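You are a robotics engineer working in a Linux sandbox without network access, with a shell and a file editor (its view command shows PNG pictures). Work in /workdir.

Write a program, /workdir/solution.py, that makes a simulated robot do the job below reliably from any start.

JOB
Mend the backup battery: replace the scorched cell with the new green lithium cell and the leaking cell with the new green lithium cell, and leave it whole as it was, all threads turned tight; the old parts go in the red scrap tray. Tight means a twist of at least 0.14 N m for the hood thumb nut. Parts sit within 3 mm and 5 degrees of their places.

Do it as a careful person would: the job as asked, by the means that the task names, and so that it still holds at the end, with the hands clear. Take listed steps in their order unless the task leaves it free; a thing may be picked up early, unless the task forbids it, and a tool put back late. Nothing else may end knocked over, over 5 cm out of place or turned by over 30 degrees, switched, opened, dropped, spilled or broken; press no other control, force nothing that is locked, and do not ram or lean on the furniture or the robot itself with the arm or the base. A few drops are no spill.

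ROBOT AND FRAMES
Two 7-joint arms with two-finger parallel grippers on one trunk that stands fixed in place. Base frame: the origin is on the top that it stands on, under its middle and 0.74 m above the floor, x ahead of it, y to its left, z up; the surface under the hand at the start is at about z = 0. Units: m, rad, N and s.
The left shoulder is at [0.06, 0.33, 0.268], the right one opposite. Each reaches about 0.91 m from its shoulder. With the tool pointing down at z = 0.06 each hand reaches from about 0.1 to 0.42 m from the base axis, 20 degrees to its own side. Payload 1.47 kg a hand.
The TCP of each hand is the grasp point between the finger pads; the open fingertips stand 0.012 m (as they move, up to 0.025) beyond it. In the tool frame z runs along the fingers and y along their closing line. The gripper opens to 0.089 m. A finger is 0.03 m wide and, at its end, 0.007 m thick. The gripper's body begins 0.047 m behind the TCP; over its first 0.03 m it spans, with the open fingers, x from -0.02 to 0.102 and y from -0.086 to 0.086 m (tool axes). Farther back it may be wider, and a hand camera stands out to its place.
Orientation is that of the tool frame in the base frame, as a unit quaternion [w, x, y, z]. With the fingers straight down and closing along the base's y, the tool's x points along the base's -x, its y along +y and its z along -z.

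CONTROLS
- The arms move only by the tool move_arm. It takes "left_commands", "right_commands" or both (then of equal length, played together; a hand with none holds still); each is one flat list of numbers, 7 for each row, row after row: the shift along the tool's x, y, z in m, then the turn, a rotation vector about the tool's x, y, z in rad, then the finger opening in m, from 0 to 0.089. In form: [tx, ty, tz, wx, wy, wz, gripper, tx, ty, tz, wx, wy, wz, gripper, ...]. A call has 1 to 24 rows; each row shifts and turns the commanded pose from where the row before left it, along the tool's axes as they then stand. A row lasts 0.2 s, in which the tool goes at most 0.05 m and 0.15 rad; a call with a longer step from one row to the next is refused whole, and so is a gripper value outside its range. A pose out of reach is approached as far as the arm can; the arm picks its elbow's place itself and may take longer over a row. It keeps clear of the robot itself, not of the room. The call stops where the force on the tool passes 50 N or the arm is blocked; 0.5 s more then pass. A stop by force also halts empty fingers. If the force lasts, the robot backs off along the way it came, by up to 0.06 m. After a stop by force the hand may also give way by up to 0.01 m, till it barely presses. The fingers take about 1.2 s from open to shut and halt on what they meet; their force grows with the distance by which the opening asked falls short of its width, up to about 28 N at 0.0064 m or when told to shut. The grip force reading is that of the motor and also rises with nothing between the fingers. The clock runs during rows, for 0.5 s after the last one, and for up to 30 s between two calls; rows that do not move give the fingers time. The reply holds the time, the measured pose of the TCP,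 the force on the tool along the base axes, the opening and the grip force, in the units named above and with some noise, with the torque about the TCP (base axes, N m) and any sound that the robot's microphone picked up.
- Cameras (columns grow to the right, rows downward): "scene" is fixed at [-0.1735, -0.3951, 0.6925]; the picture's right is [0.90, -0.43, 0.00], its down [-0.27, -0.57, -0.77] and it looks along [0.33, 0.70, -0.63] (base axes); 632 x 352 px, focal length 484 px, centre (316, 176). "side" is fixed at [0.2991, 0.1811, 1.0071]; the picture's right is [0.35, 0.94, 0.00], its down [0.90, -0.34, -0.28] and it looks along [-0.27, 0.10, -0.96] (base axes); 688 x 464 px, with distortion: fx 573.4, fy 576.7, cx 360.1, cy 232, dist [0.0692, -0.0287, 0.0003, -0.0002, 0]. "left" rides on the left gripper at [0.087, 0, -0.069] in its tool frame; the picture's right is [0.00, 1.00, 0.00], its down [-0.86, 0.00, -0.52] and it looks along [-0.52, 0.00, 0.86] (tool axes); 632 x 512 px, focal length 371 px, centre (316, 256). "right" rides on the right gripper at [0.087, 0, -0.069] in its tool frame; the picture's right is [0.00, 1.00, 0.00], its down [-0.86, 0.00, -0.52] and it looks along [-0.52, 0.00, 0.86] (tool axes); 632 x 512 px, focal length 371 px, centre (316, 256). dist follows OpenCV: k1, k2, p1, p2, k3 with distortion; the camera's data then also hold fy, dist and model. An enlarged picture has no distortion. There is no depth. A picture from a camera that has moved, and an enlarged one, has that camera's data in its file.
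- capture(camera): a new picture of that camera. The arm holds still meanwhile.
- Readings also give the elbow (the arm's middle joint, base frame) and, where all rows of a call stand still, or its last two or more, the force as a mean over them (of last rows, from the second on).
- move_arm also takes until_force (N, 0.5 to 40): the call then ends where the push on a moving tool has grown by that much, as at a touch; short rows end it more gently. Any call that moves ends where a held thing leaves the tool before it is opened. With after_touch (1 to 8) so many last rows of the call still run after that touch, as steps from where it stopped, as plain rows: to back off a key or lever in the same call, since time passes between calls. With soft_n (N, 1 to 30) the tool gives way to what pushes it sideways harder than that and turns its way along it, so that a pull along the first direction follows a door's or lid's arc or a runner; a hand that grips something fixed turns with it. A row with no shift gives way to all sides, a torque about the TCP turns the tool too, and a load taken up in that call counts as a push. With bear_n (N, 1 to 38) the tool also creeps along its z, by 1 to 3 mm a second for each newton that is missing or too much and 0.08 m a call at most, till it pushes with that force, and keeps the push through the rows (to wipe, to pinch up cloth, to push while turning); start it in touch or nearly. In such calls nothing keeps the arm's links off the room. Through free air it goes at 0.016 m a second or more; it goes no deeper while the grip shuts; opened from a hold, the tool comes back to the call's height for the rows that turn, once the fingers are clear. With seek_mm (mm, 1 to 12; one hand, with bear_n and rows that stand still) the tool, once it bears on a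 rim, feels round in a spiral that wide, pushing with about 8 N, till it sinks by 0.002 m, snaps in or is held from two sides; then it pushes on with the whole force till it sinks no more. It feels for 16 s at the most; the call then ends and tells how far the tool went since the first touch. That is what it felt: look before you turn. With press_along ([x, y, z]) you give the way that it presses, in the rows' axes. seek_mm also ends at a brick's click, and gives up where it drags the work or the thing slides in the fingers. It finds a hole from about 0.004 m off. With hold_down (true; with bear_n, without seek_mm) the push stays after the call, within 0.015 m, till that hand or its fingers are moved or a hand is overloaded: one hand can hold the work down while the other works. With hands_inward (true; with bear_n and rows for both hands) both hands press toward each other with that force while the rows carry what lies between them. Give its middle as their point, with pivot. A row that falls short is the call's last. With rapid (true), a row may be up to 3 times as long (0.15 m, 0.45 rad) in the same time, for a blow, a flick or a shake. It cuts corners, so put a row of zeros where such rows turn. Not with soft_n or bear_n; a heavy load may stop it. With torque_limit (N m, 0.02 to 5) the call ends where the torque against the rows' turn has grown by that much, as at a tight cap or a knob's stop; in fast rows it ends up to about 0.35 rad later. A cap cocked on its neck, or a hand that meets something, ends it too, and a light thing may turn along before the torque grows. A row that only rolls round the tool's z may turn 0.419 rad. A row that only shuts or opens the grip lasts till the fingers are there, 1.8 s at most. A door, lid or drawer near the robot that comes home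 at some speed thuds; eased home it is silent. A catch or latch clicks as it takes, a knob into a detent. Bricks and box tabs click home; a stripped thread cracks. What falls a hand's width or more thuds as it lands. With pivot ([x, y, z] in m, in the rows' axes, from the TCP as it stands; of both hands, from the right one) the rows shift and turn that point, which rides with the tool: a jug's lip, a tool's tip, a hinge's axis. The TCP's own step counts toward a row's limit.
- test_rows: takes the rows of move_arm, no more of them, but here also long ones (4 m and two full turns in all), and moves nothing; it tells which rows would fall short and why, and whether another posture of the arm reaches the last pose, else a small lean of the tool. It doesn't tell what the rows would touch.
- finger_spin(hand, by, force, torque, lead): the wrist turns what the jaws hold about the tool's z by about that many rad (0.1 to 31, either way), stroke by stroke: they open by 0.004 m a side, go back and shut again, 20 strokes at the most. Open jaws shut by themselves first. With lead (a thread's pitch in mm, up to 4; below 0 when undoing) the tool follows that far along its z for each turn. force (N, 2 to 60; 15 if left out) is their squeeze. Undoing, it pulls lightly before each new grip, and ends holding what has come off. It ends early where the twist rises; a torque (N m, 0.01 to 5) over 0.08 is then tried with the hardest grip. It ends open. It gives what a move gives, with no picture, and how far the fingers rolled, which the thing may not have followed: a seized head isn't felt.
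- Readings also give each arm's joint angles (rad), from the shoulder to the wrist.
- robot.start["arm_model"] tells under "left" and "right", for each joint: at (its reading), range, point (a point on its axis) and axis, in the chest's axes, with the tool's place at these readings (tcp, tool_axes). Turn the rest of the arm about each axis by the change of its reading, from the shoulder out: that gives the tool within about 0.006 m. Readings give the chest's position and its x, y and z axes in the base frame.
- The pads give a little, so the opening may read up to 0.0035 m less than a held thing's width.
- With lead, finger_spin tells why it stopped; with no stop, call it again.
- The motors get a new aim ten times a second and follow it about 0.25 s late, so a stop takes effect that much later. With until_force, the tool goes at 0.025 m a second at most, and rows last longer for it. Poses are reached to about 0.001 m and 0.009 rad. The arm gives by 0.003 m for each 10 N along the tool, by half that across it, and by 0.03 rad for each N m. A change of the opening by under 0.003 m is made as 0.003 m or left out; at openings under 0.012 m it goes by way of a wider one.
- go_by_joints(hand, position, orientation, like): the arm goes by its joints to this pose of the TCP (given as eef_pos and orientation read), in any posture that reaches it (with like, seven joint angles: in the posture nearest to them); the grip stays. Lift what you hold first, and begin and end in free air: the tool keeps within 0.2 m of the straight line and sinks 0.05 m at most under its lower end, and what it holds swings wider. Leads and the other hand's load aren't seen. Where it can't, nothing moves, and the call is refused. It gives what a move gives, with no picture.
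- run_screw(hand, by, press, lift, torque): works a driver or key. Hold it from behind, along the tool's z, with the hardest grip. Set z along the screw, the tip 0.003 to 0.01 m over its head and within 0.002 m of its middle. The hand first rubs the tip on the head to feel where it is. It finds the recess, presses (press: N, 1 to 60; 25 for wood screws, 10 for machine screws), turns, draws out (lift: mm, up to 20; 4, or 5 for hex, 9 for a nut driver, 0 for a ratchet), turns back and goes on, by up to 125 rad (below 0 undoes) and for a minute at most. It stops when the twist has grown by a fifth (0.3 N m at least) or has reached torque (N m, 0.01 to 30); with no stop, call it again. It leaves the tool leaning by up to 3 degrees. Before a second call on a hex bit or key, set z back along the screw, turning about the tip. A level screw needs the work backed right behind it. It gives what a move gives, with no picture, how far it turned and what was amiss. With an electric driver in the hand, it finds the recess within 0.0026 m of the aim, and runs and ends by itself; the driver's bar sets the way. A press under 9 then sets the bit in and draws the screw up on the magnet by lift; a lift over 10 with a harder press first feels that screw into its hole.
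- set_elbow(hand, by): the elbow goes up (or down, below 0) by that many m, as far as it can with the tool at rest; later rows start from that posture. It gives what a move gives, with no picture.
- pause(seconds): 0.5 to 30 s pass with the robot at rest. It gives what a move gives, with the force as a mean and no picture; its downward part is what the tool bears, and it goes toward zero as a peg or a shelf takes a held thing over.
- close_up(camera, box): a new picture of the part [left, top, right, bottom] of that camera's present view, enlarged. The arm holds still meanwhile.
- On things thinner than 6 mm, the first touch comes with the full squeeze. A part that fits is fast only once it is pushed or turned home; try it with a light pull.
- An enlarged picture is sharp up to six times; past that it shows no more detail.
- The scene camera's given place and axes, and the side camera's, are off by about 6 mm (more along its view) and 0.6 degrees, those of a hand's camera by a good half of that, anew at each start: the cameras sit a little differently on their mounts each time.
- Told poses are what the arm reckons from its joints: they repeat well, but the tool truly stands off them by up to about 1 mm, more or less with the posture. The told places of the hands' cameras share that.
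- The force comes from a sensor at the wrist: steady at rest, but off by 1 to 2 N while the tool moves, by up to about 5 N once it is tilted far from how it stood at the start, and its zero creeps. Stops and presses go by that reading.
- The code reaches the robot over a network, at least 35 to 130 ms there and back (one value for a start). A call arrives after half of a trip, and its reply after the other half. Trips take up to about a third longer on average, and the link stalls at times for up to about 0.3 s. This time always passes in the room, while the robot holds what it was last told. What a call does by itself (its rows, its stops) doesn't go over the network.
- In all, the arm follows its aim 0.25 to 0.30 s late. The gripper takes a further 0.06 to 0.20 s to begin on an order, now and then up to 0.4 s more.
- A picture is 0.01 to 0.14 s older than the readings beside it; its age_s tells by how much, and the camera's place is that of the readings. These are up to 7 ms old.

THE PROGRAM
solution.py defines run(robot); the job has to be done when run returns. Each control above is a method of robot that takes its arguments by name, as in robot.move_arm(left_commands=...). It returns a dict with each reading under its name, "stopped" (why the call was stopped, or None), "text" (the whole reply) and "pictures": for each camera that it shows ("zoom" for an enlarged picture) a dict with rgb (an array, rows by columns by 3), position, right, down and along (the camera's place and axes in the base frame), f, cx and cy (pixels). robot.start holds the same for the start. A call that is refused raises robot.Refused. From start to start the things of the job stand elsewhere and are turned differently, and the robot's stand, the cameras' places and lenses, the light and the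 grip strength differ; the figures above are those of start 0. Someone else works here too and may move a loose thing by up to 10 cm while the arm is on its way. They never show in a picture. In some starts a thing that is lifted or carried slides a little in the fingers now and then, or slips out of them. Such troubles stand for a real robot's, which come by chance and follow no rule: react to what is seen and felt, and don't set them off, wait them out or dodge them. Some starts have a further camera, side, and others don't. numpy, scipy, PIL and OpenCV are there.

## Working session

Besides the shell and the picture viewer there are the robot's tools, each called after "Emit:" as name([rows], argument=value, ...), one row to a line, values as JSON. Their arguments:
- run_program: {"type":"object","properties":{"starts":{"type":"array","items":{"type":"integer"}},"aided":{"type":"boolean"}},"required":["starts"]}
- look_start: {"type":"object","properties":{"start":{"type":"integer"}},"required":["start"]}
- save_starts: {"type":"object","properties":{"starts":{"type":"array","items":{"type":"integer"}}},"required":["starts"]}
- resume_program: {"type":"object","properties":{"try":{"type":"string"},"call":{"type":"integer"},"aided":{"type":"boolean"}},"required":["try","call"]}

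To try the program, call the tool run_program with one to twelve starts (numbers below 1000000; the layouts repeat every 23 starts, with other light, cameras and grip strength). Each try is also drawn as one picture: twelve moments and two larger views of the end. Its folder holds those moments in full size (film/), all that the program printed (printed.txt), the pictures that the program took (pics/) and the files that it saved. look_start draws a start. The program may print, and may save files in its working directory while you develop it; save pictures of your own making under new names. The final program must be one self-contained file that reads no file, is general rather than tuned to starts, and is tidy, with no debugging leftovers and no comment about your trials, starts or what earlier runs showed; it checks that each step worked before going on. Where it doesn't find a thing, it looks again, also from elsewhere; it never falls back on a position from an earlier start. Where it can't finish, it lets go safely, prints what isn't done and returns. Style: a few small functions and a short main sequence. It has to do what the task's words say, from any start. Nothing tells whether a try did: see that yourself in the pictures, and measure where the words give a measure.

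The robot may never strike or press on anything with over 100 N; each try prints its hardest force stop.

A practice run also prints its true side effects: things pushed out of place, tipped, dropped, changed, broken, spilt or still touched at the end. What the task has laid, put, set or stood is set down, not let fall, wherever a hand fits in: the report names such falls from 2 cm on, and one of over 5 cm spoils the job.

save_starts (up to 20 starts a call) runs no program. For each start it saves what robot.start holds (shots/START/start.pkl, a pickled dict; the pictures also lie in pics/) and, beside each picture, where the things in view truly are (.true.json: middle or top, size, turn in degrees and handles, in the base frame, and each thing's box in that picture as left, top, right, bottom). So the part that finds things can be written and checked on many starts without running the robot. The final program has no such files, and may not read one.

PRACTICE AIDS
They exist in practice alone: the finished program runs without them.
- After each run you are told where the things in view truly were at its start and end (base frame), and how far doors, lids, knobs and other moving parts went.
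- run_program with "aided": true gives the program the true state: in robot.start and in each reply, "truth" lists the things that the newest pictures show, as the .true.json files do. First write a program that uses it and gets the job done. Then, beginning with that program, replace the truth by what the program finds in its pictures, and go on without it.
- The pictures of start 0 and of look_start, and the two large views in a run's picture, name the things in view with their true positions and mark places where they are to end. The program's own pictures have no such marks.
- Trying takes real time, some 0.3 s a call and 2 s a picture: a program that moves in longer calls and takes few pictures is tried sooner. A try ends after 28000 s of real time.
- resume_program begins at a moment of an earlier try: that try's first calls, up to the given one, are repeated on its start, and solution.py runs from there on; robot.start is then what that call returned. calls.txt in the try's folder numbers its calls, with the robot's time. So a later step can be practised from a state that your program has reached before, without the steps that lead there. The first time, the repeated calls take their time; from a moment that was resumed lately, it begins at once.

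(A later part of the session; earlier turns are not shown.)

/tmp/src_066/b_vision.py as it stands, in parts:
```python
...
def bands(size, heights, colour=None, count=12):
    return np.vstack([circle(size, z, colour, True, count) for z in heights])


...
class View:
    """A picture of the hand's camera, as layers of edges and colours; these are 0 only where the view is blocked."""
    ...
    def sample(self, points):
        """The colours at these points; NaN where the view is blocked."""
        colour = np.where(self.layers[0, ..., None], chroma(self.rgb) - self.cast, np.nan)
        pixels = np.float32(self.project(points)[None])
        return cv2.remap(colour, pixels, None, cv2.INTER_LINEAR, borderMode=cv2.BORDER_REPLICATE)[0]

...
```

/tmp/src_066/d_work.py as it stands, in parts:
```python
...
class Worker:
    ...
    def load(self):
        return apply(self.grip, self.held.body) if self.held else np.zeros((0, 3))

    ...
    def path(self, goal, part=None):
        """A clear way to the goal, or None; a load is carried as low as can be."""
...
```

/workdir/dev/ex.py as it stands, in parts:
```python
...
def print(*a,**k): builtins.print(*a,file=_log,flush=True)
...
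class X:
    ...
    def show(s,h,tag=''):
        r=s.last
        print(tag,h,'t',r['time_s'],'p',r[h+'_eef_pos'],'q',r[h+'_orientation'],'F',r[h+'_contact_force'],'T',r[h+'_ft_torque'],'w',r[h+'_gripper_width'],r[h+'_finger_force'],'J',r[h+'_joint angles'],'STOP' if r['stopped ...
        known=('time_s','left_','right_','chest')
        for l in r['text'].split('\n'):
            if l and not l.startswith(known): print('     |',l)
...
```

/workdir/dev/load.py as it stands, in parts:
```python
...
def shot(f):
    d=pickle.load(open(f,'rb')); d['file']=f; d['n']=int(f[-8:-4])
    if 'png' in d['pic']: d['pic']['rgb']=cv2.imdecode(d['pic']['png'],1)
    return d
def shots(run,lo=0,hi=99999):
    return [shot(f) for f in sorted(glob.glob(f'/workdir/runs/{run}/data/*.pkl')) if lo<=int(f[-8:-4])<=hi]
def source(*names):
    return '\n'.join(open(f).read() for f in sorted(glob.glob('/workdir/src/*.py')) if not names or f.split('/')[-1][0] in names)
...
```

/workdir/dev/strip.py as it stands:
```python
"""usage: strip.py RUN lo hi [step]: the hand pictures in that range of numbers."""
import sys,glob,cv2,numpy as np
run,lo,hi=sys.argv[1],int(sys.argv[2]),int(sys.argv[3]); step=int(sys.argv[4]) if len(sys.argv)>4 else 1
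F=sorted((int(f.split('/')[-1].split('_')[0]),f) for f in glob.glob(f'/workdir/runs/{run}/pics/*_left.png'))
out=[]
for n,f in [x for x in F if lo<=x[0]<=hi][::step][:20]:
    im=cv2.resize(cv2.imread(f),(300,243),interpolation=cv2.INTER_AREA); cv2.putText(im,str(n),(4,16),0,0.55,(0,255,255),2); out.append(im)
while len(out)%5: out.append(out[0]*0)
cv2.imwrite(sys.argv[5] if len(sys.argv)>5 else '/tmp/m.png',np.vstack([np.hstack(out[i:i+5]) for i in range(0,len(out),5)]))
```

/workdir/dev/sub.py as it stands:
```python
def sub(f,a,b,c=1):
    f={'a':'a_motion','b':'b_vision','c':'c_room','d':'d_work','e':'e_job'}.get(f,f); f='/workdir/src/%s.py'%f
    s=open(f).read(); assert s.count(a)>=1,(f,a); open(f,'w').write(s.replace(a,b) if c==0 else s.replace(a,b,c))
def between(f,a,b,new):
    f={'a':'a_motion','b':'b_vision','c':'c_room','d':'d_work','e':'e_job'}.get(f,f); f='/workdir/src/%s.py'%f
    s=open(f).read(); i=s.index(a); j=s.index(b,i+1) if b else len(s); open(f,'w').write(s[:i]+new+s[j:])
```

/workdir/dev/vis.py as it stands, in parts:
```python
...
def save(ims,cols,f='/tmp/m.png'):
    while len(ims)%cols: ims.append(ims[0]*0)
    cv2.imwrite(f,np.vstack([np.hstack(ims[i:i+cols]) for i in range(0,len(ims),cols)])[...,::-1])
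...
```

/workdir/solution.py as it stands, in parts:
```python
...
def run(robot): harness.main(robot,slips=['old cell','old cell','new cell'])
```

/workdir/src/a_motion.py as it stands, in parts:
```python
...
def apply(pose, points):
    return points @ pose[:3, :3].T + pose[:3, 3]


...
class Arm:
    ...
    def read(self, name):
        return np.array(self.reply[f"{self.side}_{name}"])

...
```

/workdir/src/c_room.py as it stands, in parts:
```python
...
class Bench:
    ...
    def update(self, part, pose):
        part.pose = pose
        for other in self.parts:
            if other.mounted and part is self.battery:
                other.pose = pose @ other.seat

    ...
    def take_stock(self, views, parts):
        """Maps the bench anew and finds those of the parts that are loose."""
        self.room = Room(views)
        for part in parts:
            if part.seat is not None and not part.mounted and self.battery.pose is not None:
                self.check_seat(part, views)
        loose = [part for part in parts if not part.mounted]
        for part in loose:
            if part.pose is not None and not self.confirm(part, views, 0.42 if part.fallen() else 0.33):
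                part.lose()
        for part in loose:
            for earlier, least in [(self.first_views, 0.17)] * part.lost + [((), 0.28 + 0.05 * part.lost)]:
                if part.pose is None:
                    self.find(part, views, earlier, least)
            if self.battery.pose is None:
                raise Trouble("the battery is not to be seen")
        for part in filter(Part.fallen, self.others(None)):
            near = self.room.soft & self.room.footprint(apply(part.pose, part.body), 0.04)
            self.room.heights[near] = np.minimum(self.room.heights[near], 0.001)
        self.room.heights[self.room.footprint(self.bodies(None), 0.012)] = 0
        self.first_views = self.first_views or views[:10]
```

```bash
cd /workdir && export PYTHONPATH=dev && python3 - <<'E'
from sub import *
sub('c','''[((), 0.28 + 0.05 * part.lost)]:''','''[((), 0.28 + 0.05 * part.lost)]:''')
E
sed -n 353,482p runs/068_start722/log.txt | grep -v -E '^#[0-9]+ (capture|[0-9/]+ set_)' | sed 's/ J \[[^]]*\]//' | grep -v "move l [0-9]*  p.*w 0.08" | cut -c1-190 | head -90; python3 dev/strip.py 068_start722 404 470 2
```

```text
===== take off board 0 @404
#406 455/376 move l 1  p [0.3322, 0.2677, 0.0694] F [0.2, -0.5, 0.4] Tz 0.01 w 0.0381 
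#408 458/377 move l 12  p [0.0997, 0.1737, 0.1454] F [0.0, -0.4, 0.5] Tz 0.01 w 0.0381 
#411 460/379 move l 8  p [0.2568, 0.0494, 0.145] F [0.1, -0.3, 0.5] Tz 0.01 w 0.0381 
confirm battery 0.548 [-0.0273 -0.0973 -0.2207] [0.1778 0.1113 0.0005] 51.789
confirm board 0.600 [0.0487 0.2925 -0.1269] [0.1778 0.1116 0.0770] 51.803
#414 462/380 move l 1  p [0.2565, 0.0496, 0.1449] F [0.0, -0.3, 0.6] Tz 0.01 w 0.0381 
#416 463/381 move l 4  p [0.1776, 0.1116, 0.1449] F [0.3, -0.3, 0.5] Tz 0.01 w 0.0381 
#417 465/382 move l 5 {'until_force': 4} p [0.1772, 0.1118, 0.1043] F [0.0, -0.3, 0.3] Tz 0.0 w 0.0381 
#418 466/382 move l 2  p [0.1772, 0.1118, 0.1045] F [0.0, -0.3, 0.4] Tz 0.0 w 0.0381 
   arrived [0.24 0.61 -0.02 -1.75 3.60 -2.58]
   between 0.702
#420 468/383 move l 1  p [0.1772, 0.1118, 0.1044] F [-0.1, -0.2, 0.4] Tz 0.0 w 0.022 
#421 470/385 move l 5 {'until_force': 12} p [0.1772, 0.1118, 0.1479] F [0.1, -0.4, 0.1] Tz 0.01 w 0.022 
#422 471/385 move l 2  p [0.1772, 0.1118, 0.1476] F [0.0, -0.4, -0.1] Tz 0.01 w 0.022 
   grip board 0.655 0.659 [-0.01 -0.83 -0.38]
#426 474/388 move l 24  p [0.207, 0.1903, 0.1492] F [-0.2, -0.7, 0.0] Tz 0.01 w 0.0 STOP stopped in row 8 (left hand): the held thing left the tool; the comman
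TROUBLE the board has left the fingers 
===== take off board 1 @426
#427 475/389 move l 1  p [0.2071, 0.1901, 0.1493] F [0.1, -0.2, 0.4] Tz 0.01 w 0.0 
#428 476/389 move l 1  p [0.2071, 0.1901, 0.1493] F [0.0, -0.3, 0.4] Tz 0.01 w 0.0161 
#429 478/390 move l 4 {'until_force': 12} p [0.2066, 0.1905, 0.1894] F [0.1, -0.4, 0.4] Tz 0.01 w 0.0161 
#430 479/391 move l 1  p [0.2067, 0.1905, 0.1895] F [0.1, -0.4, 0.3] Tz 0.01 w 0.0161 
#431 480/391 move l 4  p [0.2067, 0.1907, 0.3402] F [0.0, -0.5, 0.5] Tz 0.0 w 0.0161 
in seat? hood 0.128 [-2.61 6.38 -1.32]
in seat? board 0.134 [-6.91 0.93 6.00]
in seat? nut 0.073 [-0.15 -0.38 -5.52]
in seat? nut 0.126 [-6.21 0.21 -2.84]
confirm battery 0.534 [-0.13 -0.58 -0.78] [0.1776 0.1107 -0.0003] 51.796
confirm tray 0.800 [-0.0717 -0.0154 -0.5014] [0.2691 -0.0389 0.0267] -111.565
confirm holder 0.629 [-0.0886 0.0626 -0.1451] [0.1673 0.3981 0.0179] -81.274
confirm hood 0.781 [-0.0714 -0.3557 0.2451] [0.3331 0.2666 0.0237] 96.984
confirm nut 0.588 [-0.07 -0.90 0.45] [0.1407 -0.0337 0.0140] -75.490
confirm nut 0.698 [-0.0151 -0.6619 0.0922] [0.2969 0.1221 0.0136] 135.844
confirm new cell 0.480 [0.0060 0.0617 -0.2205] [0.2354 0.3490 0.0649] -148.789
confirm new cell 0.522 [0.0628 0.0685 0.0634] [0.1887 0.4089 0.0709] 56.642
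find board (146 228 31 up-1.0: 0.10) (141 225 23 up-1.0: 0.10) (178 166 24 up1.0: 0.10) (185 167 32 up-0.9: 0.10) (183 167 29 up0.9: 0.09) (161 146 7 up1.0: 0.09) (132 221 20 up1.0: 0.09) (1
find board (265 -22 1 up0.9: 0.36) (262 -64 7 up1.0: 0.35) (263 -26 1 up1.0: 0.35) (263 1 21 up-1.0: 0.32) (299 -6 6 up-1.0: 0.32) (241 -57 10 up1.0: 0.32) (298 -25 4 up1.0: 0.30) (283 -73 6
   tumbled? 0.377 [-0.21 -0.25 0.95] -27.831
   tumbled? 0.405 [-0.49 0.16 0.86] -51.663
   tumbled? 0.371 [0.20 0.24 -0.95] -36.522
   tumbled? 0.381 [0.41 -0.17 -0.90] -56.972
confirm board -0.159 [-0.79 -0.47 -0.69] [0.2653 -0.0211 -0.0057] 179.623
#467 534/428 move l 4 {'until_force': 12} p [0.2704, -0.1125, 0.3698] F [0.0, -0.5, 0.6] Tz 0.01 w 0.0381 
#468 536/429 move l 1  p [0.2703, -0.1127, 0.3697] F [0.0, -0.6, 0.7] Tz 0.0 w 0.0 
TROUBLE the board is out of reach 
===== take off board 2 @468
#469 537/430 move l 1  p [0.2703, -0.1127, 0.3697] F [0.0, -0.5, 0.6] Tz 0.0 w 0.0161 
#470 539/431 move l 5 {'until_force': 12} p [0.2697, -0.1124, 0.4092] F [0.1, -0.4, 0.5] Tz 0.01 w 0.0161 
#471 540/432 move l 1  p [0.2698, -0.1123, 0.4092] F [0.1, -0.5, 0.6] Tz 0.01 w 0.0161 
#472 541/432 move l 1  p [0.2698, -0.1123, 0.4092] F [0.1, -0.5, 0.6] Tz 0.01 w 0.0161 
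in seat? hood 0.121 [-3.33 5.46 -1.98]
in seat? board 0.128 [-8.20 -0.72 5.99]
in seat? nut 0.067 [-0.06 -0.09 -4.55]
in seat? nut 0.110 [-0.20 -0.49 -5.05]
confirm battery 0.521 [0.0560 -0.1984 0.3703] [0.1777 0.1105 0.0001] 51.825
confirm tray 0.805 [-0.5205 -0.0206 0.4688] [0.2685 -0.0389 0.0272] -111.647
confirm holder 0.626 [-0.0286 -0.0134 0.1242] [0.1673 0.3981 0.0180] -81.154
confirm hood 0.782 [-0.0691 0.0020 -0.1189] [0.3330 0.2666 0.0236] 97.070
   tumbled? 0.375 [-0.23 -0.25 0.94] -29.347
   tumbled? 0.399 [-0.47 0.25 0.85] -55.387
   tumbled? 0.371 [0.25 0.24 -0.94] -30.649
   tumbled? 0.382 [0.30 0.22 -0.93] -32.231
confirm board -0.192 [-1.43 1.39 -0.08] [0.2647 -0.0192 -0.0051] -178.295
confirm nut 0.640 [0.1116 -0.1617 0.1516] [0.1408 -0.0338 0.0141] -75.490
confirm nut 0.702 [0.0155 -0.0663 0.1794] [0.2970 0.1220 0.0138] 135.844
confirm new cell 0.495 [0.0236 0.0643 0.4382] [0.2355 0.3491 0.0654] -148.789
confirm new cell 0.519 [-0.1032 0.0128 0.0573] [0.1886 0.4089 0.0710] 56.642
find board (167 170 13 up1.0: 0.09) (152 162 19 up0.9: 0.09) (146 228 32 up-1.0: 0.09) (167 151 20 up1.0: 0.09) (155 154 7 up1.0: 0.09) (191 179 31 up1.0: 0.09) (196 181 10 up1.0: 0.09) (134
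find board (262 -63 7 up1.0: 0.37) (264 -12 1 up1.0: 0.35) (263 1 23 up-1.0: 0.34) (283 -10 7 up1.0: 0.33) (275 -80 32 up1.0: 0.33) (241 -59 16 up1.0: 0.32) (283 -72 6 up1.0: 0.32) (297 -22 
   tumbled? 0.385 [0.07 0.27 0.96] -7.702
   tumbled? 0.385 [0.07 0.26 0.96] -7.616
   tumbled? 0.362 [-0.08 -0.27 -0.96] -16.763
   tumbled? 0.366 [-0.03 -0.14 -0.99] -15.160
confirm board 0.251 [0.0000 0.0000 0.0000] [0.2618 -0.0650 0.0009] 159.976
#506 596/472 move l 3 {'until_force': 12} p [0.2672, -0.1258, 0.3706] F [0.0, -0.5, 0.8] Tz 0.01 w 0.0375 
#507 598/473 move l 1  p [0.2672, -0.1259, 0.3705] F [0.0, -0.5, 0.9] Tz 0.01 w 0.0 
TROUBLE the board is out of reach Traceback (most recent call last):
  File "/workdir/dev/strip.py", line 2, in <module>
    import sys,glob,cv2,numpy as np
ModuleNotFoundError: No module named 'cv2'
```

View /tmp/m.png

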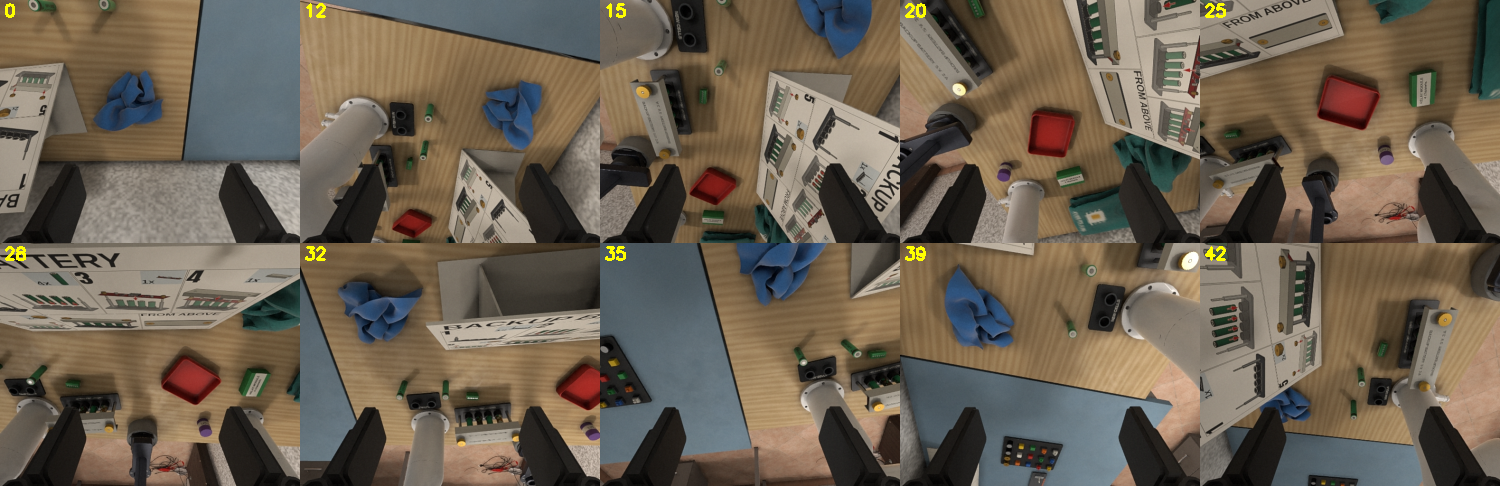

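```bash
cd /workdir && echo $PYTHONPATH; python3 dev/strip.py 068_start722 422 470 1
```

```text
(no output)
```

View /tmp/m.png

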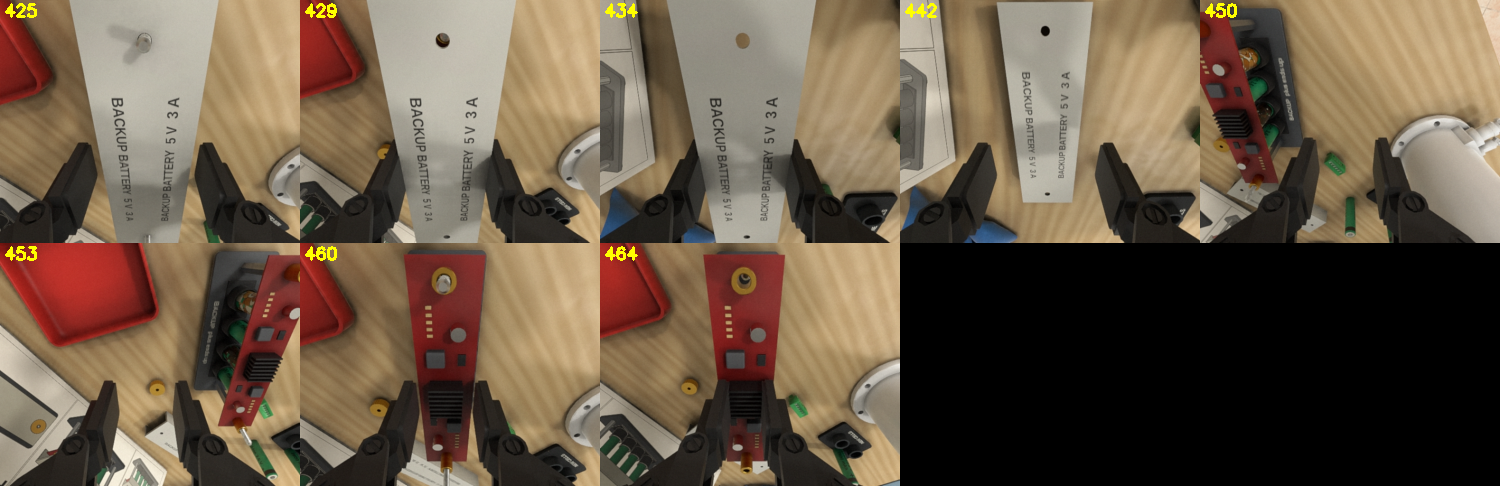

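```bash
cd /workdir && python3 dev/strip.py 068_start722 465 520 1
```

```text
(no output)
```

View /tmp/m.png

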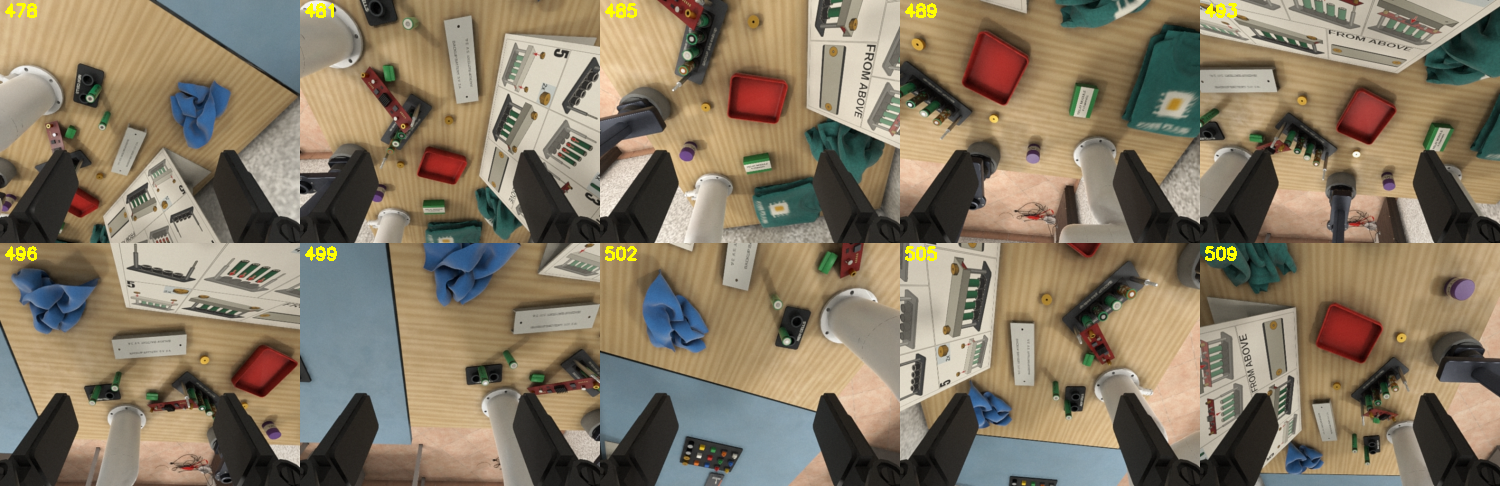

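```bash
cd /workdir && for s in 701 713 715 707; do echo "--- $s"; grep -n "=====\|TROUBLE\|INJECT" runs/068_start$s/log.txt | cut -c1-130 | awk '/INJECT|TROUBLE/{print prev; print; prev=""; next}{prev=$0}' | grep -v '^$' | head -24; done
```

```text
--- 701
405:===== scrap old cell 0 @402
424:INJECT slip old cell [0.2494 0.0674 0.1862]
428:TROUBLE the old cell has left the fingers 
429:===== scrap old cell 1 @426
492:TROUBLE the arm stopped: stopped in row 12 (left hand): the force on the tool changed by as much as was asked 
493:===== scrap old cell 2 @483
553:TROUBLE the old cell is not where it should be 
554:===== scrap old cell 3 @532
616:TROUBLE the arm stopped: stopped in row 12 (left hand): the force on the tool changed by as much as was asked 
617:===== scrap old cell 4 @585
679:TROUBLE the arm stopped: stopped in row 12 (left hand): the force on the tool changed by as much as was asked 
680:===== scrap old cell 5 @638
743:TROUBLE the arm stopped: stopped in row 12 (left hand): the force on the tool changed by as much as was asked 
744:===== scrap old cell 6 @692
812:TROUBLE the fingers missed the old cell 
813:===== scrap old cell 7 @749
816:TROUBLE the arm stopped: out of reach 
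--- 713
408:===== scrap old cell 0 @465
427:INJECT slip old cell [0.1856 0.0089 0.1278]
431:TROUBLE the old cell has left the fingers 
534:===== scrap old cell 0 @639
553:INJECT slip old cell [0.1852 0.0081 0.1262]
557:TROUBLE the old cell has left the fingers 
558:===== scrap old cell 1 @663
631:TROUBLE the arm stopped: out of reach 
632:===== scrap old cell 2 @729
635:TROUBLE the arm stopped: out of reach 
636:===== scrap old cell 3 @731
728:TROUBLE there is no place for the old cell 
729:===== scrap old cell 4 @812
822:TROUBLE there is no place for the old cell 
823:===== scrap old cell 5 @895
917:TROUBLE there is no place for the old cell 
918:===== scrap old cell 6 @975
1016:TROUBLE there is no place for the old cell 
1017:===== scrap old cell 7 @1059
1111:TROUBLE there is no place for the old cell 
--- 715
409:===== scrap old cell 0 @406
428:INJECT slip old cell [0.1887 0.0792 0.1557]
432:TROUBLE the old cell has left the fingers 
433:===== scrap old cell 1 @430
507:INJECT slip old cell [0.1719 0.2151 0.1201]
511:TROUBLE the old cell has left the fingers 
512:===== scrap old cell 2 @501
573:TROUBLE the arm stopped: stopped in row 5 (left hand): the force on the tool changed by as much as was asked 
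574:===== scrap old cell 3 @555
636:TROUBLE the arm stopped: stopped in row 5 (left hand): the force on the tool changed by as much as was asked 
637:===== scrap old cell 4 @612
700:TROUBLE the arm stopped: stopped in row 6 (left hand): the force on the tool changed by as much as was asked 
701:===== scrap old cell 5 @670
762:TROUBLE the arm stopped: stopped in row 5 (left hand): the force on the tool changed by as much as was asked 
763:===== scrap old cell 6 @726
825:TROUBLE the arm stopped: stopped in row 6 (left hand): the force on the tool changed by as much as was asked 
826:===== scrap old cell 7 @783
884:TROUBLE the arm stopped: stopped in row 6 (left hand): the force on the tool changed by as much as was asked 
--- 707
61:===== stand up spares 0 @58
121:TROUBLE the arm stopped: stopped in row 12 (left hand): the force on the tool changed by as much as was asked 
544:===== scrap old cell 0 @550
565:INJECT slip old cell [0.2144 -0.0156 0.1124]
569:TROUBLE the old cell has left the fingers 
570:===== scrap old cell 1 @577
642:INJECT slip old cell [0.1947 0.0078 0.1111]
646:TROUBLE the old cell has left the fingers 
814:===== mount new cell 0 @800
832:INJECT slip new cell [0.2472 0.2058 0.1542]
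836:TROUBLE the new cell has left the fingers 
837:===== mount new cell 1 @825
986:TROUBLE the new cell has left the fingers 
```

```bash
cd /workdir && f() { sed -n $2,$3p runs/068_start$1/log.txt | grep -v -E '^#[0-9]+ (capture|[0-9/]+ set_)' | sed 's/ J \[[^]]*\]//; s/stopped in row/row/; s/(left hand): //' | grep -v "in seat" | cut -c1-${4:-170}; }; echo 701; f 701 468 492; echo; f 701 606 616; echo 715; f 715 556 573; echo 707; f 707 104 121; python3 - <<'E'
import glob
for s in (701,715,707):
    print(s,[int(f.split('/')[-1].split('_')[0]) for f in sorted(glob.glob(f'/workdir/runs/068_start{s}/pics/*_left.png'),key=lambda f:int(f.split('/')[-1].split('_')[0]))][:3])
E
cat dev/load.py
```

```text
701
confirm hood 0.772 [0.0252 -0.0950 -0.0053] [0.3206 0.4479 0.0227] 130.170
confirm board 0.560 [-0.85 -0.50 -2.00] [0.0912 0.0870 0.0005] 84.979
confirm nut 0.681 [-0.4682 -0.5276 -0.2693] [0.1525 0.1123 0.0132] 110.215
confirm nut 0.701 [-0.1740 0.1840 -0.5543] [0.2963 0.3040 0.0129] -163.017
confirm new cell 0.512 [0.0176 0.0777 -0.0083] [0.2052 0.4427 0.0704] -48.531
confirm new cell 0.484 [-0.3494 0.0705 -0.1507] [0.1811 0.4962 0.0647] 153.599
find old cell (252 95 18 up0.0: 0.27) (252 89 14 up0.0: 0.27) (260 88 22 up0.0: 0.25) (270 91 21 up0.0: 0.23) (264 192 38 up1.0: 0.20) (261 89 44 up0.0: 0.17) (278 138 41
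   tumbled? 0.415 [-0.32 0.95 0.00] -3.351
   tumbled? 0.423 [-0.34 0.94 -0.09] -5.396
confirm old cell 0.367 [-1.49 -3.55 -12.64] [0.2399 0.1217 0.0058] 108.795
#468 582/420 move l 1  p [0.2497, -0.1238, 0.3404] F [0.2, -0.1, 0.3] Tz 0.03 w 0.0347 
#470 586/422 move l 16  p [0.2508, 0.0917, 0.1432] F [0.4, 0.0, 0.0] Tz 0.03 w 0.0347 
#473 588/424 move l 11  p [0.2509, 0.091, 0.1427] F [-0.1, -0.2, 0.1] Tz 0.03 w 0.0347 
#476 593/426 move l 20  p [0.2515, 0.0905, 0.1432] F [-0.3, -0.2, 0.0] Tz 0.03 w 0.0347 
   tumbled? 0.485 [-0.31 0.95 0.00] -4.170
   tumbled? 0.486 [-0.31 0.95 0.01] -4.657
confirm old cell 0.421 [0.13 -0.13 -0.82] [0.2400 0.1216 0.0050] 108.109
#480 596/428 move l 1  p [0.2513, 0.0907, 0.1434] F [0.2, 0.1, 0.2] Tz 0.03 w 0.0347 
#482 600/430 move l 17  p [0.2579, 0.0659, 0.1435] F [0.0, 0.2, 0.0] Tz 0.03 w 0.0347 
#483 605/431 move l 12 {'until_force': 4} p [0.2579, 0.0656, 0.0452] F [-0.3, 0.0, 1.4] Tz 0.04 w 0.0347 STOP row 12 the force on the tool changed by as muc
TROUBLE the arm stopped: row 12 the force on the tool changed by as much as was asked 

#576 726/508 move l 11  p [0.2501, 0.0935, 0.1423] F [0.0, -0.2, 0.0] Tz 0.02 w 0.0339 
#579 729/509 move l 8  p [0.216, 0.0462, 0.1054] F [0.1, -0.4, -0.2] Tz 0.01 w 0.0339 
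   tumbled? 0.487 [-0.32 0.95 0.00] -4.184
   tumbled? 0.497 [-0.32 0.95 0.03] -5.586
confirm old cell 0.423 [0.88 -1.83 0.14] [0.2395 0.1224 0.0050] 108.877
#582 730/511 move l 1  p [0.2159, 0.0464, 0.1055] F [0.3, 0.0, -0.2] Tz 0.03 w 0.0339 
#584 732/511 move l 3  p [0.2591, 0.0669, 0.1436] F [0.1, -0.2, -0.4] Tz 0.02 w 0.0339 
#585 736/513 move l 12 {'until_force': 4} p [0.2581, 0.0669, 0.0451] F [-0.4, -0.8, 1.0] Tz 0.0 w 0.0336 STOP row 12 the force on the tool changed by as muc
TROUBLE the arm stopped: row 12 the force on the tool changed by as much as was asked 
715
   tumbled? 0.535 [-1.00 -0.00 0.00] -1.235
   tumbled? 0.536 [-1.00 -0.01 -0.01] -1.461
confirm old cell 0.530 [-0.1415 -0.4593 0.0241] [0.1864 -0.1809 0.0080] 0.050
#540 733/505 move l 1  p [0.2518, -0.1124, 0.3396] F [-1.2, -0.2, 0.4] Tz 0.01 w 0.0729 
#542 736/506 move l 9  p [0.2189, -0.1809, 0.0783] F [-1.1, -0.1, 0.3] Tz 0.01 w 0.0729 
#545 739/508 move l 11  p [0.2192, -0.1804, 0.0781] F [-1.3, -0.3, 0.5] Tz 0.01 w 0.0729 
#548 744/511 move l 20  p [0.2188, -0.1811, 0.078] F [-1.1, -0.4, 0.4] Tz 0.01 w 0.0729 
   tumbled? 0.415 [-1.00 -0.02 0.00] -3.036
   tumbled? 0.428 [-1.00 -0.00 -0.06] -4.153
confirm old cell 0.374 [0.90 -0.05 -1.80] [0.1873 -0.1810 0.0062] 1.280
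#552 749/515 move l 1  p [0.2186, -0.1809, 0.0773] F [-1.0, -0.3, 0.6] Tz 0.01 w 0.0729 
#554 752/516 move l 13  p [0.2184, -0.1701, 0.0771] F [-1.0, -0.3, 0.7] Tz 0.01 w 0.0729 
#555 755/517 move l 6 {'until_force': 4} p [0.219, -0.1703, 0.0434] F [-1.3, -0.2, 1.8] Tz 0.0 w 0.0729 STOP row 5 the force on the tool changed by as much
TROUBLE the arm stopped: row 5 the force on the tool changed by as much as was asked 
707
#102 135/125 move l 14  p [0.2501, 0.4501, 0.3805] F [0.4, 0.2, 0.7] Tz -0.01 w 0.0348 
#103 140/127 go_b l 0 {'position': [0.25, 0.45, 0.38]} p [0.2498, 0.45, 0.3801] F [0.1, 0.0, 0.2] Tz -0.02 w 0.0348 
#105 141/127 move l 1  p [0.2498, 0.45, 0.3801] F [0.1, 0.2, -0.2] Tz 0.0 w 0.0348 
   (4 tests failed; last: left hand would fall short: row 8 (row 8: the arm would meet the robot's body; short by 0.03 m and 0.0 rad; another posture of the arm reaches t
#111 143/130 move l 1  p [0.2498, 0.45, 0.3801] F [0.1, 0.2, 0.0] Tz -0.02 w 0.0348 
#113 149/132 move l 24  p [0.2011, 0.2574, 0.1851] F [0.2, -0.2, 0.5] Tz -0.02 w 0.0348 
#114 150/133 move l 2  p [0.2015, 0.2577, 0.1077] F [0.0, 0.0, 0.2] Tz -0.01 w 0.0348 
#117 152/134 move l 6  p [0.296, 0.2833, 0.1391] F [0.4, 0.1, 0.1] Tz -0.01 w 0.0348 
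polarity 0.692 0.161
confirm new cell 0.704 [0.3365 -0.0764 0.6841] [0.2501 0.2579 0.0092] -73.379
#120 153/135 move l 1  p [0.2959, 0.2833, 0.139] F [0.1, 0.0, 0.1] Tz -0.01 w 0.0348 
#122 155/136 move l 4  p [0.2349, 0.3086, 0.1381] F [0.2, -0.1, -0.3] Tz 0.0 w 0.0348 
#124 158/137 go_b l 0 {'position': [0.2349568256407539, 0.30847953502901243, 0.13874749996259472]} p [0.2349, 0.3085, 0.1392] F [0.4, 0.0, 0.3] Tz 0.0 w 0.0348 
#125 163/139 move l 12 {'until_force': 4} p [0.2354, 0.308, 0.0294] F [0.6, -0.7, 0.5] Tz 0.01 w 0.0348 STOP row 12 the force on the tool changed by as muc
TROUBLE the arm stopped: row 12 the force on the tool changed by as much as was asked 
701 [0, 12, 15]
715 [0, 12, 16]
707 [0, 11, 15]
import pickle,glob,sys,numpy as np,cv2,json
def shot(f):
    d=pickle.load(open(f,'rb')); d['file']=f; d['n']=int(f[-8:-4])
    if 'png' in d['pic']: d['pic']['rgb']=cv2.imdecode(d['pic']['png'],1)
    return d
def shots(run,lo=0,hi=99999):
    return [shot(f) for f in sorted(glob.glob(f'/workdir/runs/{run}/data/*.pkl')) if lo<=int(f[-8:-4])<=hi]
def source(*names):
    return '\n'.join(open(f).read() for f in sorted(glob.glob('/workdir/src/*.py')) if not names or f.split('/')[-1][0] in names)
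def pic(path):
    p=json.load(open(path+'.json')); p={k:(np.array(v) if isinstance(v,list) else v) for k,v in p.items()}
    p['rgb']=cv2.imread(path+'.png')[...,::-1].copy(); return p
```

```bash
cd /workdir && cat > dev/show.py <<'E'
"""usage: show.py RUN:n RUN:n ... : logged captures (harness numbering), nearest at or before n; optional :x,y,z,size crop"""
import sys; sys.path.insert(0,'/workdir/dev')
from load import *
out=[]
for a in sys.argv[1:]:
    t=a.split(':'); run,n=t[0],int(t[1]); d=shots(run,n-12,n)[-1]; p=d['pic']; im=p['rgb'][...,::-1].copy()
    if len(t)>2:
        x,y,z,s=map(float,t[2].split(',')); q=np.array([x,y,z])-p['position']; Z=q@p['along']; u,v=p['f']*q@np.array(p['right'])/Z+p['cx'],p['f']*q@np.array(p['down'])/Z+p['cy']; r=p['f']*s/Z
        k=500/(2*r); im=cv2.warpAffine(im,np.array([[k,0,250-k*u],[0,k,202-k*v]]),(500,405),flags=cv2.INTER_CUBIC)
    im=cv2.resize(im,(500,405),interpolation=cv2.INTER_AREA); cv2.putText(im,'%s #%d'%(run[-3:],d['n']),(4,16),0,0.55,(0,255,255),2); out.append(im)
while len(out)%3: out.append(out[0]*0)
cv2.imwrite('/tmp/m.png',np.vstack([np.hstack(out[i:i+3]) for i in range(0,len(out),3)]))
E
python3 dev/show.py 068_start701:472:0.26,0.09,0.01,0.09 068_start701:475:0.26,0.09,0.01,0.09 068_start701:479:0.26,0.09,0.01,0.09 068_start715:544 068_start715:520:0.2,0.27,0.01,0.1 068_start707:119
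```

```text
(no output)
```

View /tmp/m.png

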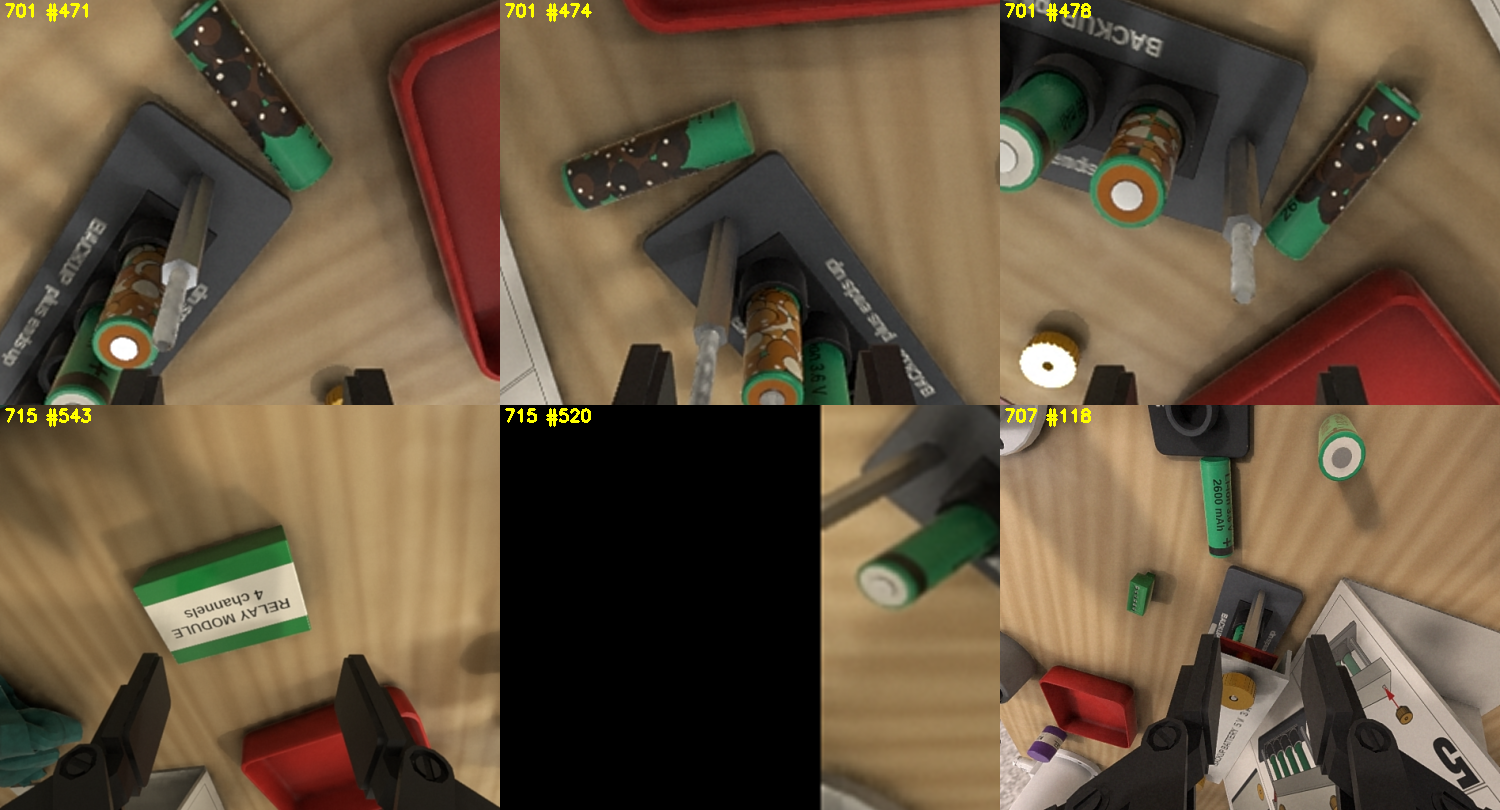

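```bash
cd /workdir && python3 - <<'E'
import glob,re,collections
C=collections.Counter(); N=0; S=0
seen=set()
for f in sorted(glob.glob('runs/*/log.txt')):
    t=open(f).read()
    if 'INJECT' in t or 'SCRAMBLE' in t.upper()[:3000]: pass
    tag='';n=0; inj=False
    for l in t.splitlines():
        if l.startswith('====='): tag=' '.join(l.split()[1:-2])
        if 'INJECT' in l: inj=True
        if 'left the tool' in l and 'STOP' in l:
            if not inj: C[tag]+=1; n+=1
        if l.startswith('TROUBLE'): inj=False
    N+=1; S+=n>0
print(N,S,C.most_common())
C=collections.Counter()
for f in sorted(glob.glob('runs/*/printed.txt')):
    if glob.glob(f.replace('printed','log')): continue
    for l in open(f):
        if 'left the fingers' in l: C[l.split(':')[0]]+=1
print(C.most_common())
E
```

```text
188 25 [('mount board', 5), ('take off nut', 5), ('take off board', 5), ('mount new cell', 4), ('stand up spares', 4), ('place new cell', 3), ('', 2), ('mount nut', 2), ('scrap old cell', 1)]
[('mount nut', 3), ('take off board', 1), ('stand up spares', 1)]
```

```bash
cd /workdir && cat /tmp/t_lost.py; cat > /tmp/t_col.py <<'E'
import sys; sys.path.insert(0,'/workdir/dev')
from load import *
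G={'note':lambda *a,**k:None}; exec(source('a','b','c'),G); globals().update(G)
import glob
rows={0:[],1:[]}
for run in sorted(glob.glob('/workdir/runs/06[78]_start*')):
    run=run.split('/')[-1]
    order=[]
    for f in sorted(glob.glob(f'/workdir/runs/{run}/data/*.pkl')):
        d=pickle.load(open(f,'rb'))
        if not d['tag'].startswith('scrap') or d['state']['held'] is not None: continue
        d=shot(f); st=d['state']; View.mount=st['mount']; tray=st['parts'][1][1]; v=None
        for i,(k,p,m,s) in enumerate(st['parts']):
            if k=='old cell' and p is not None and not m and p[2,2]>0.99 and norm(p[:2,3]-tray[:2,3])<0.04 and norm(d['pic']['position']-p[:3,3])<0.25:
                if i not in order: order.append(i)
                v=v or View(d['pic'],st['wood'])
                mk=bands(0.0092,[-0.008,-0.016,-0.024,-0.032,-0.04]); P=apply(p,mk[:,:3]); n=mk[:,6:9]@p[:3,:3].T; to=d['pic']['position']-P; to/=norm(to,axis=1,keepdims=True)
                ok=(n*to).sum(1)>0.35
                if ok.any() and order.index(i)<2: rows[order.index(i)].append(v.sample(P[ok]))
for k,r in rows.items():
    r=np.vstack(r); r=r[~np.isnan(r).any(1)]; print(k,len(r)); print(np.percentile(r,[5,20,35,50,65,80,95],axis=0).T.round(2))
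    np.save(f'/tmp/col{k}.npy',r)
E
python3 /tmp/t_col.py
```

```text
import sys; sys.path.insert(0,'/workdir/dev')
from load import *
lines=[]
def note(*a,**k):
    if a[0]=='find': lines.append(' '.join(a[2:5]))
src=source() if len(sys.argv)<2 or sys.argv[1]=='new' else '\n'.join(open(f).read() for f in sorted(glob.glob('/tmp/src_066/*.py')))
exec(src)
def views_of(S,wood):
    out=[]
    for d in S:
        r=d['reply']; w_,x,y,z=r['left_orientation']
        T=from_step(np.r_[r['left_eef_pos'],Rotation.from_quat([x,y,z,w_]).as_rotvec()])
        out.append(View(d['pic'],wood,[apply(T,p) for p in finger_boxes(r['left_gripper_width'])]))
    return out
seen=set()
for c in pickle.load(open('/tmp/cases.pk','rb')):
    kind=c['kind'].split(' 0.')[0]; key=(c['run'],kind,c['tag'][:16])
    if not c['truth'] or c['first'] is None or 'cell' not in kind or key in seen or c['run'][:3]<'029': continue
    if c['run'] in('036_start109','037_start109','038_start110'): continue
    seen.add(key); run=c['run']
    S=[shot(f'/workdir/runs/{run}/data/%04d.pkl'%n) for n in c['caps']]; st=S[-1]['state']; View.mount=st['mount']
    V=views_of(S,st['wood']); F=views_of(shots(run,c['first'],c['first']+45)[:10],st['wood'])
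    b=Bench(); byk={}
    for k,pose,m,seat in st['parts']: byk.setdefault(k,[]).append((pose,m,seat))
    for p in b.parts:
        if byk.get(p.kind): p.pose,p.mounted,p.seat=byk[p.kind].pop(0)
    truth=[o['centre'] for d in S for o in d['truth'] if 'cell' in o['name'] and 'holder' not in o['name']]
    loose=[p for p in b.parts if p.kind==kind and not p.mounted and not(p.pose is not None and b.tray.covers(p.middle(p.pose)*(1,1,.3)))]
    part=max(loose,key=lambda p:9 if p.pose is None else min(norm(p.middle(p.pose)-t) for t in truth))
    part.lose(); b.room=Room(V); lines.clear(); b.find(part,V,F,0.17)
    err=part.pose is not None and min(norm(part.middle(part.pose)-t) for t in truth)
    print(run,kind,'err %.0f'%(err*1000) if part.pose is not None else 'NONE',lines[0],flush=True)
0 870
[[-0.21  0.47  0.71  0.99  1.27  1.42  1.55]
 [ 0.23  0.34  0.41  0.46  0.51  0.57  0.88]
 [-2.48 -2.27 -2.13 -1.93 -1.56 -0.99 -0.38]]
1 372
[[ 0.34  0.5   0.59  0.66  0.73  0.79  0.9 ]
 [ 0.32  0.45  0.63  0.85  0.97  1.12  1.47]
 [-1.35 -1.14 -1.05 -1.   -0.9  -0.76 -0.43]]
```

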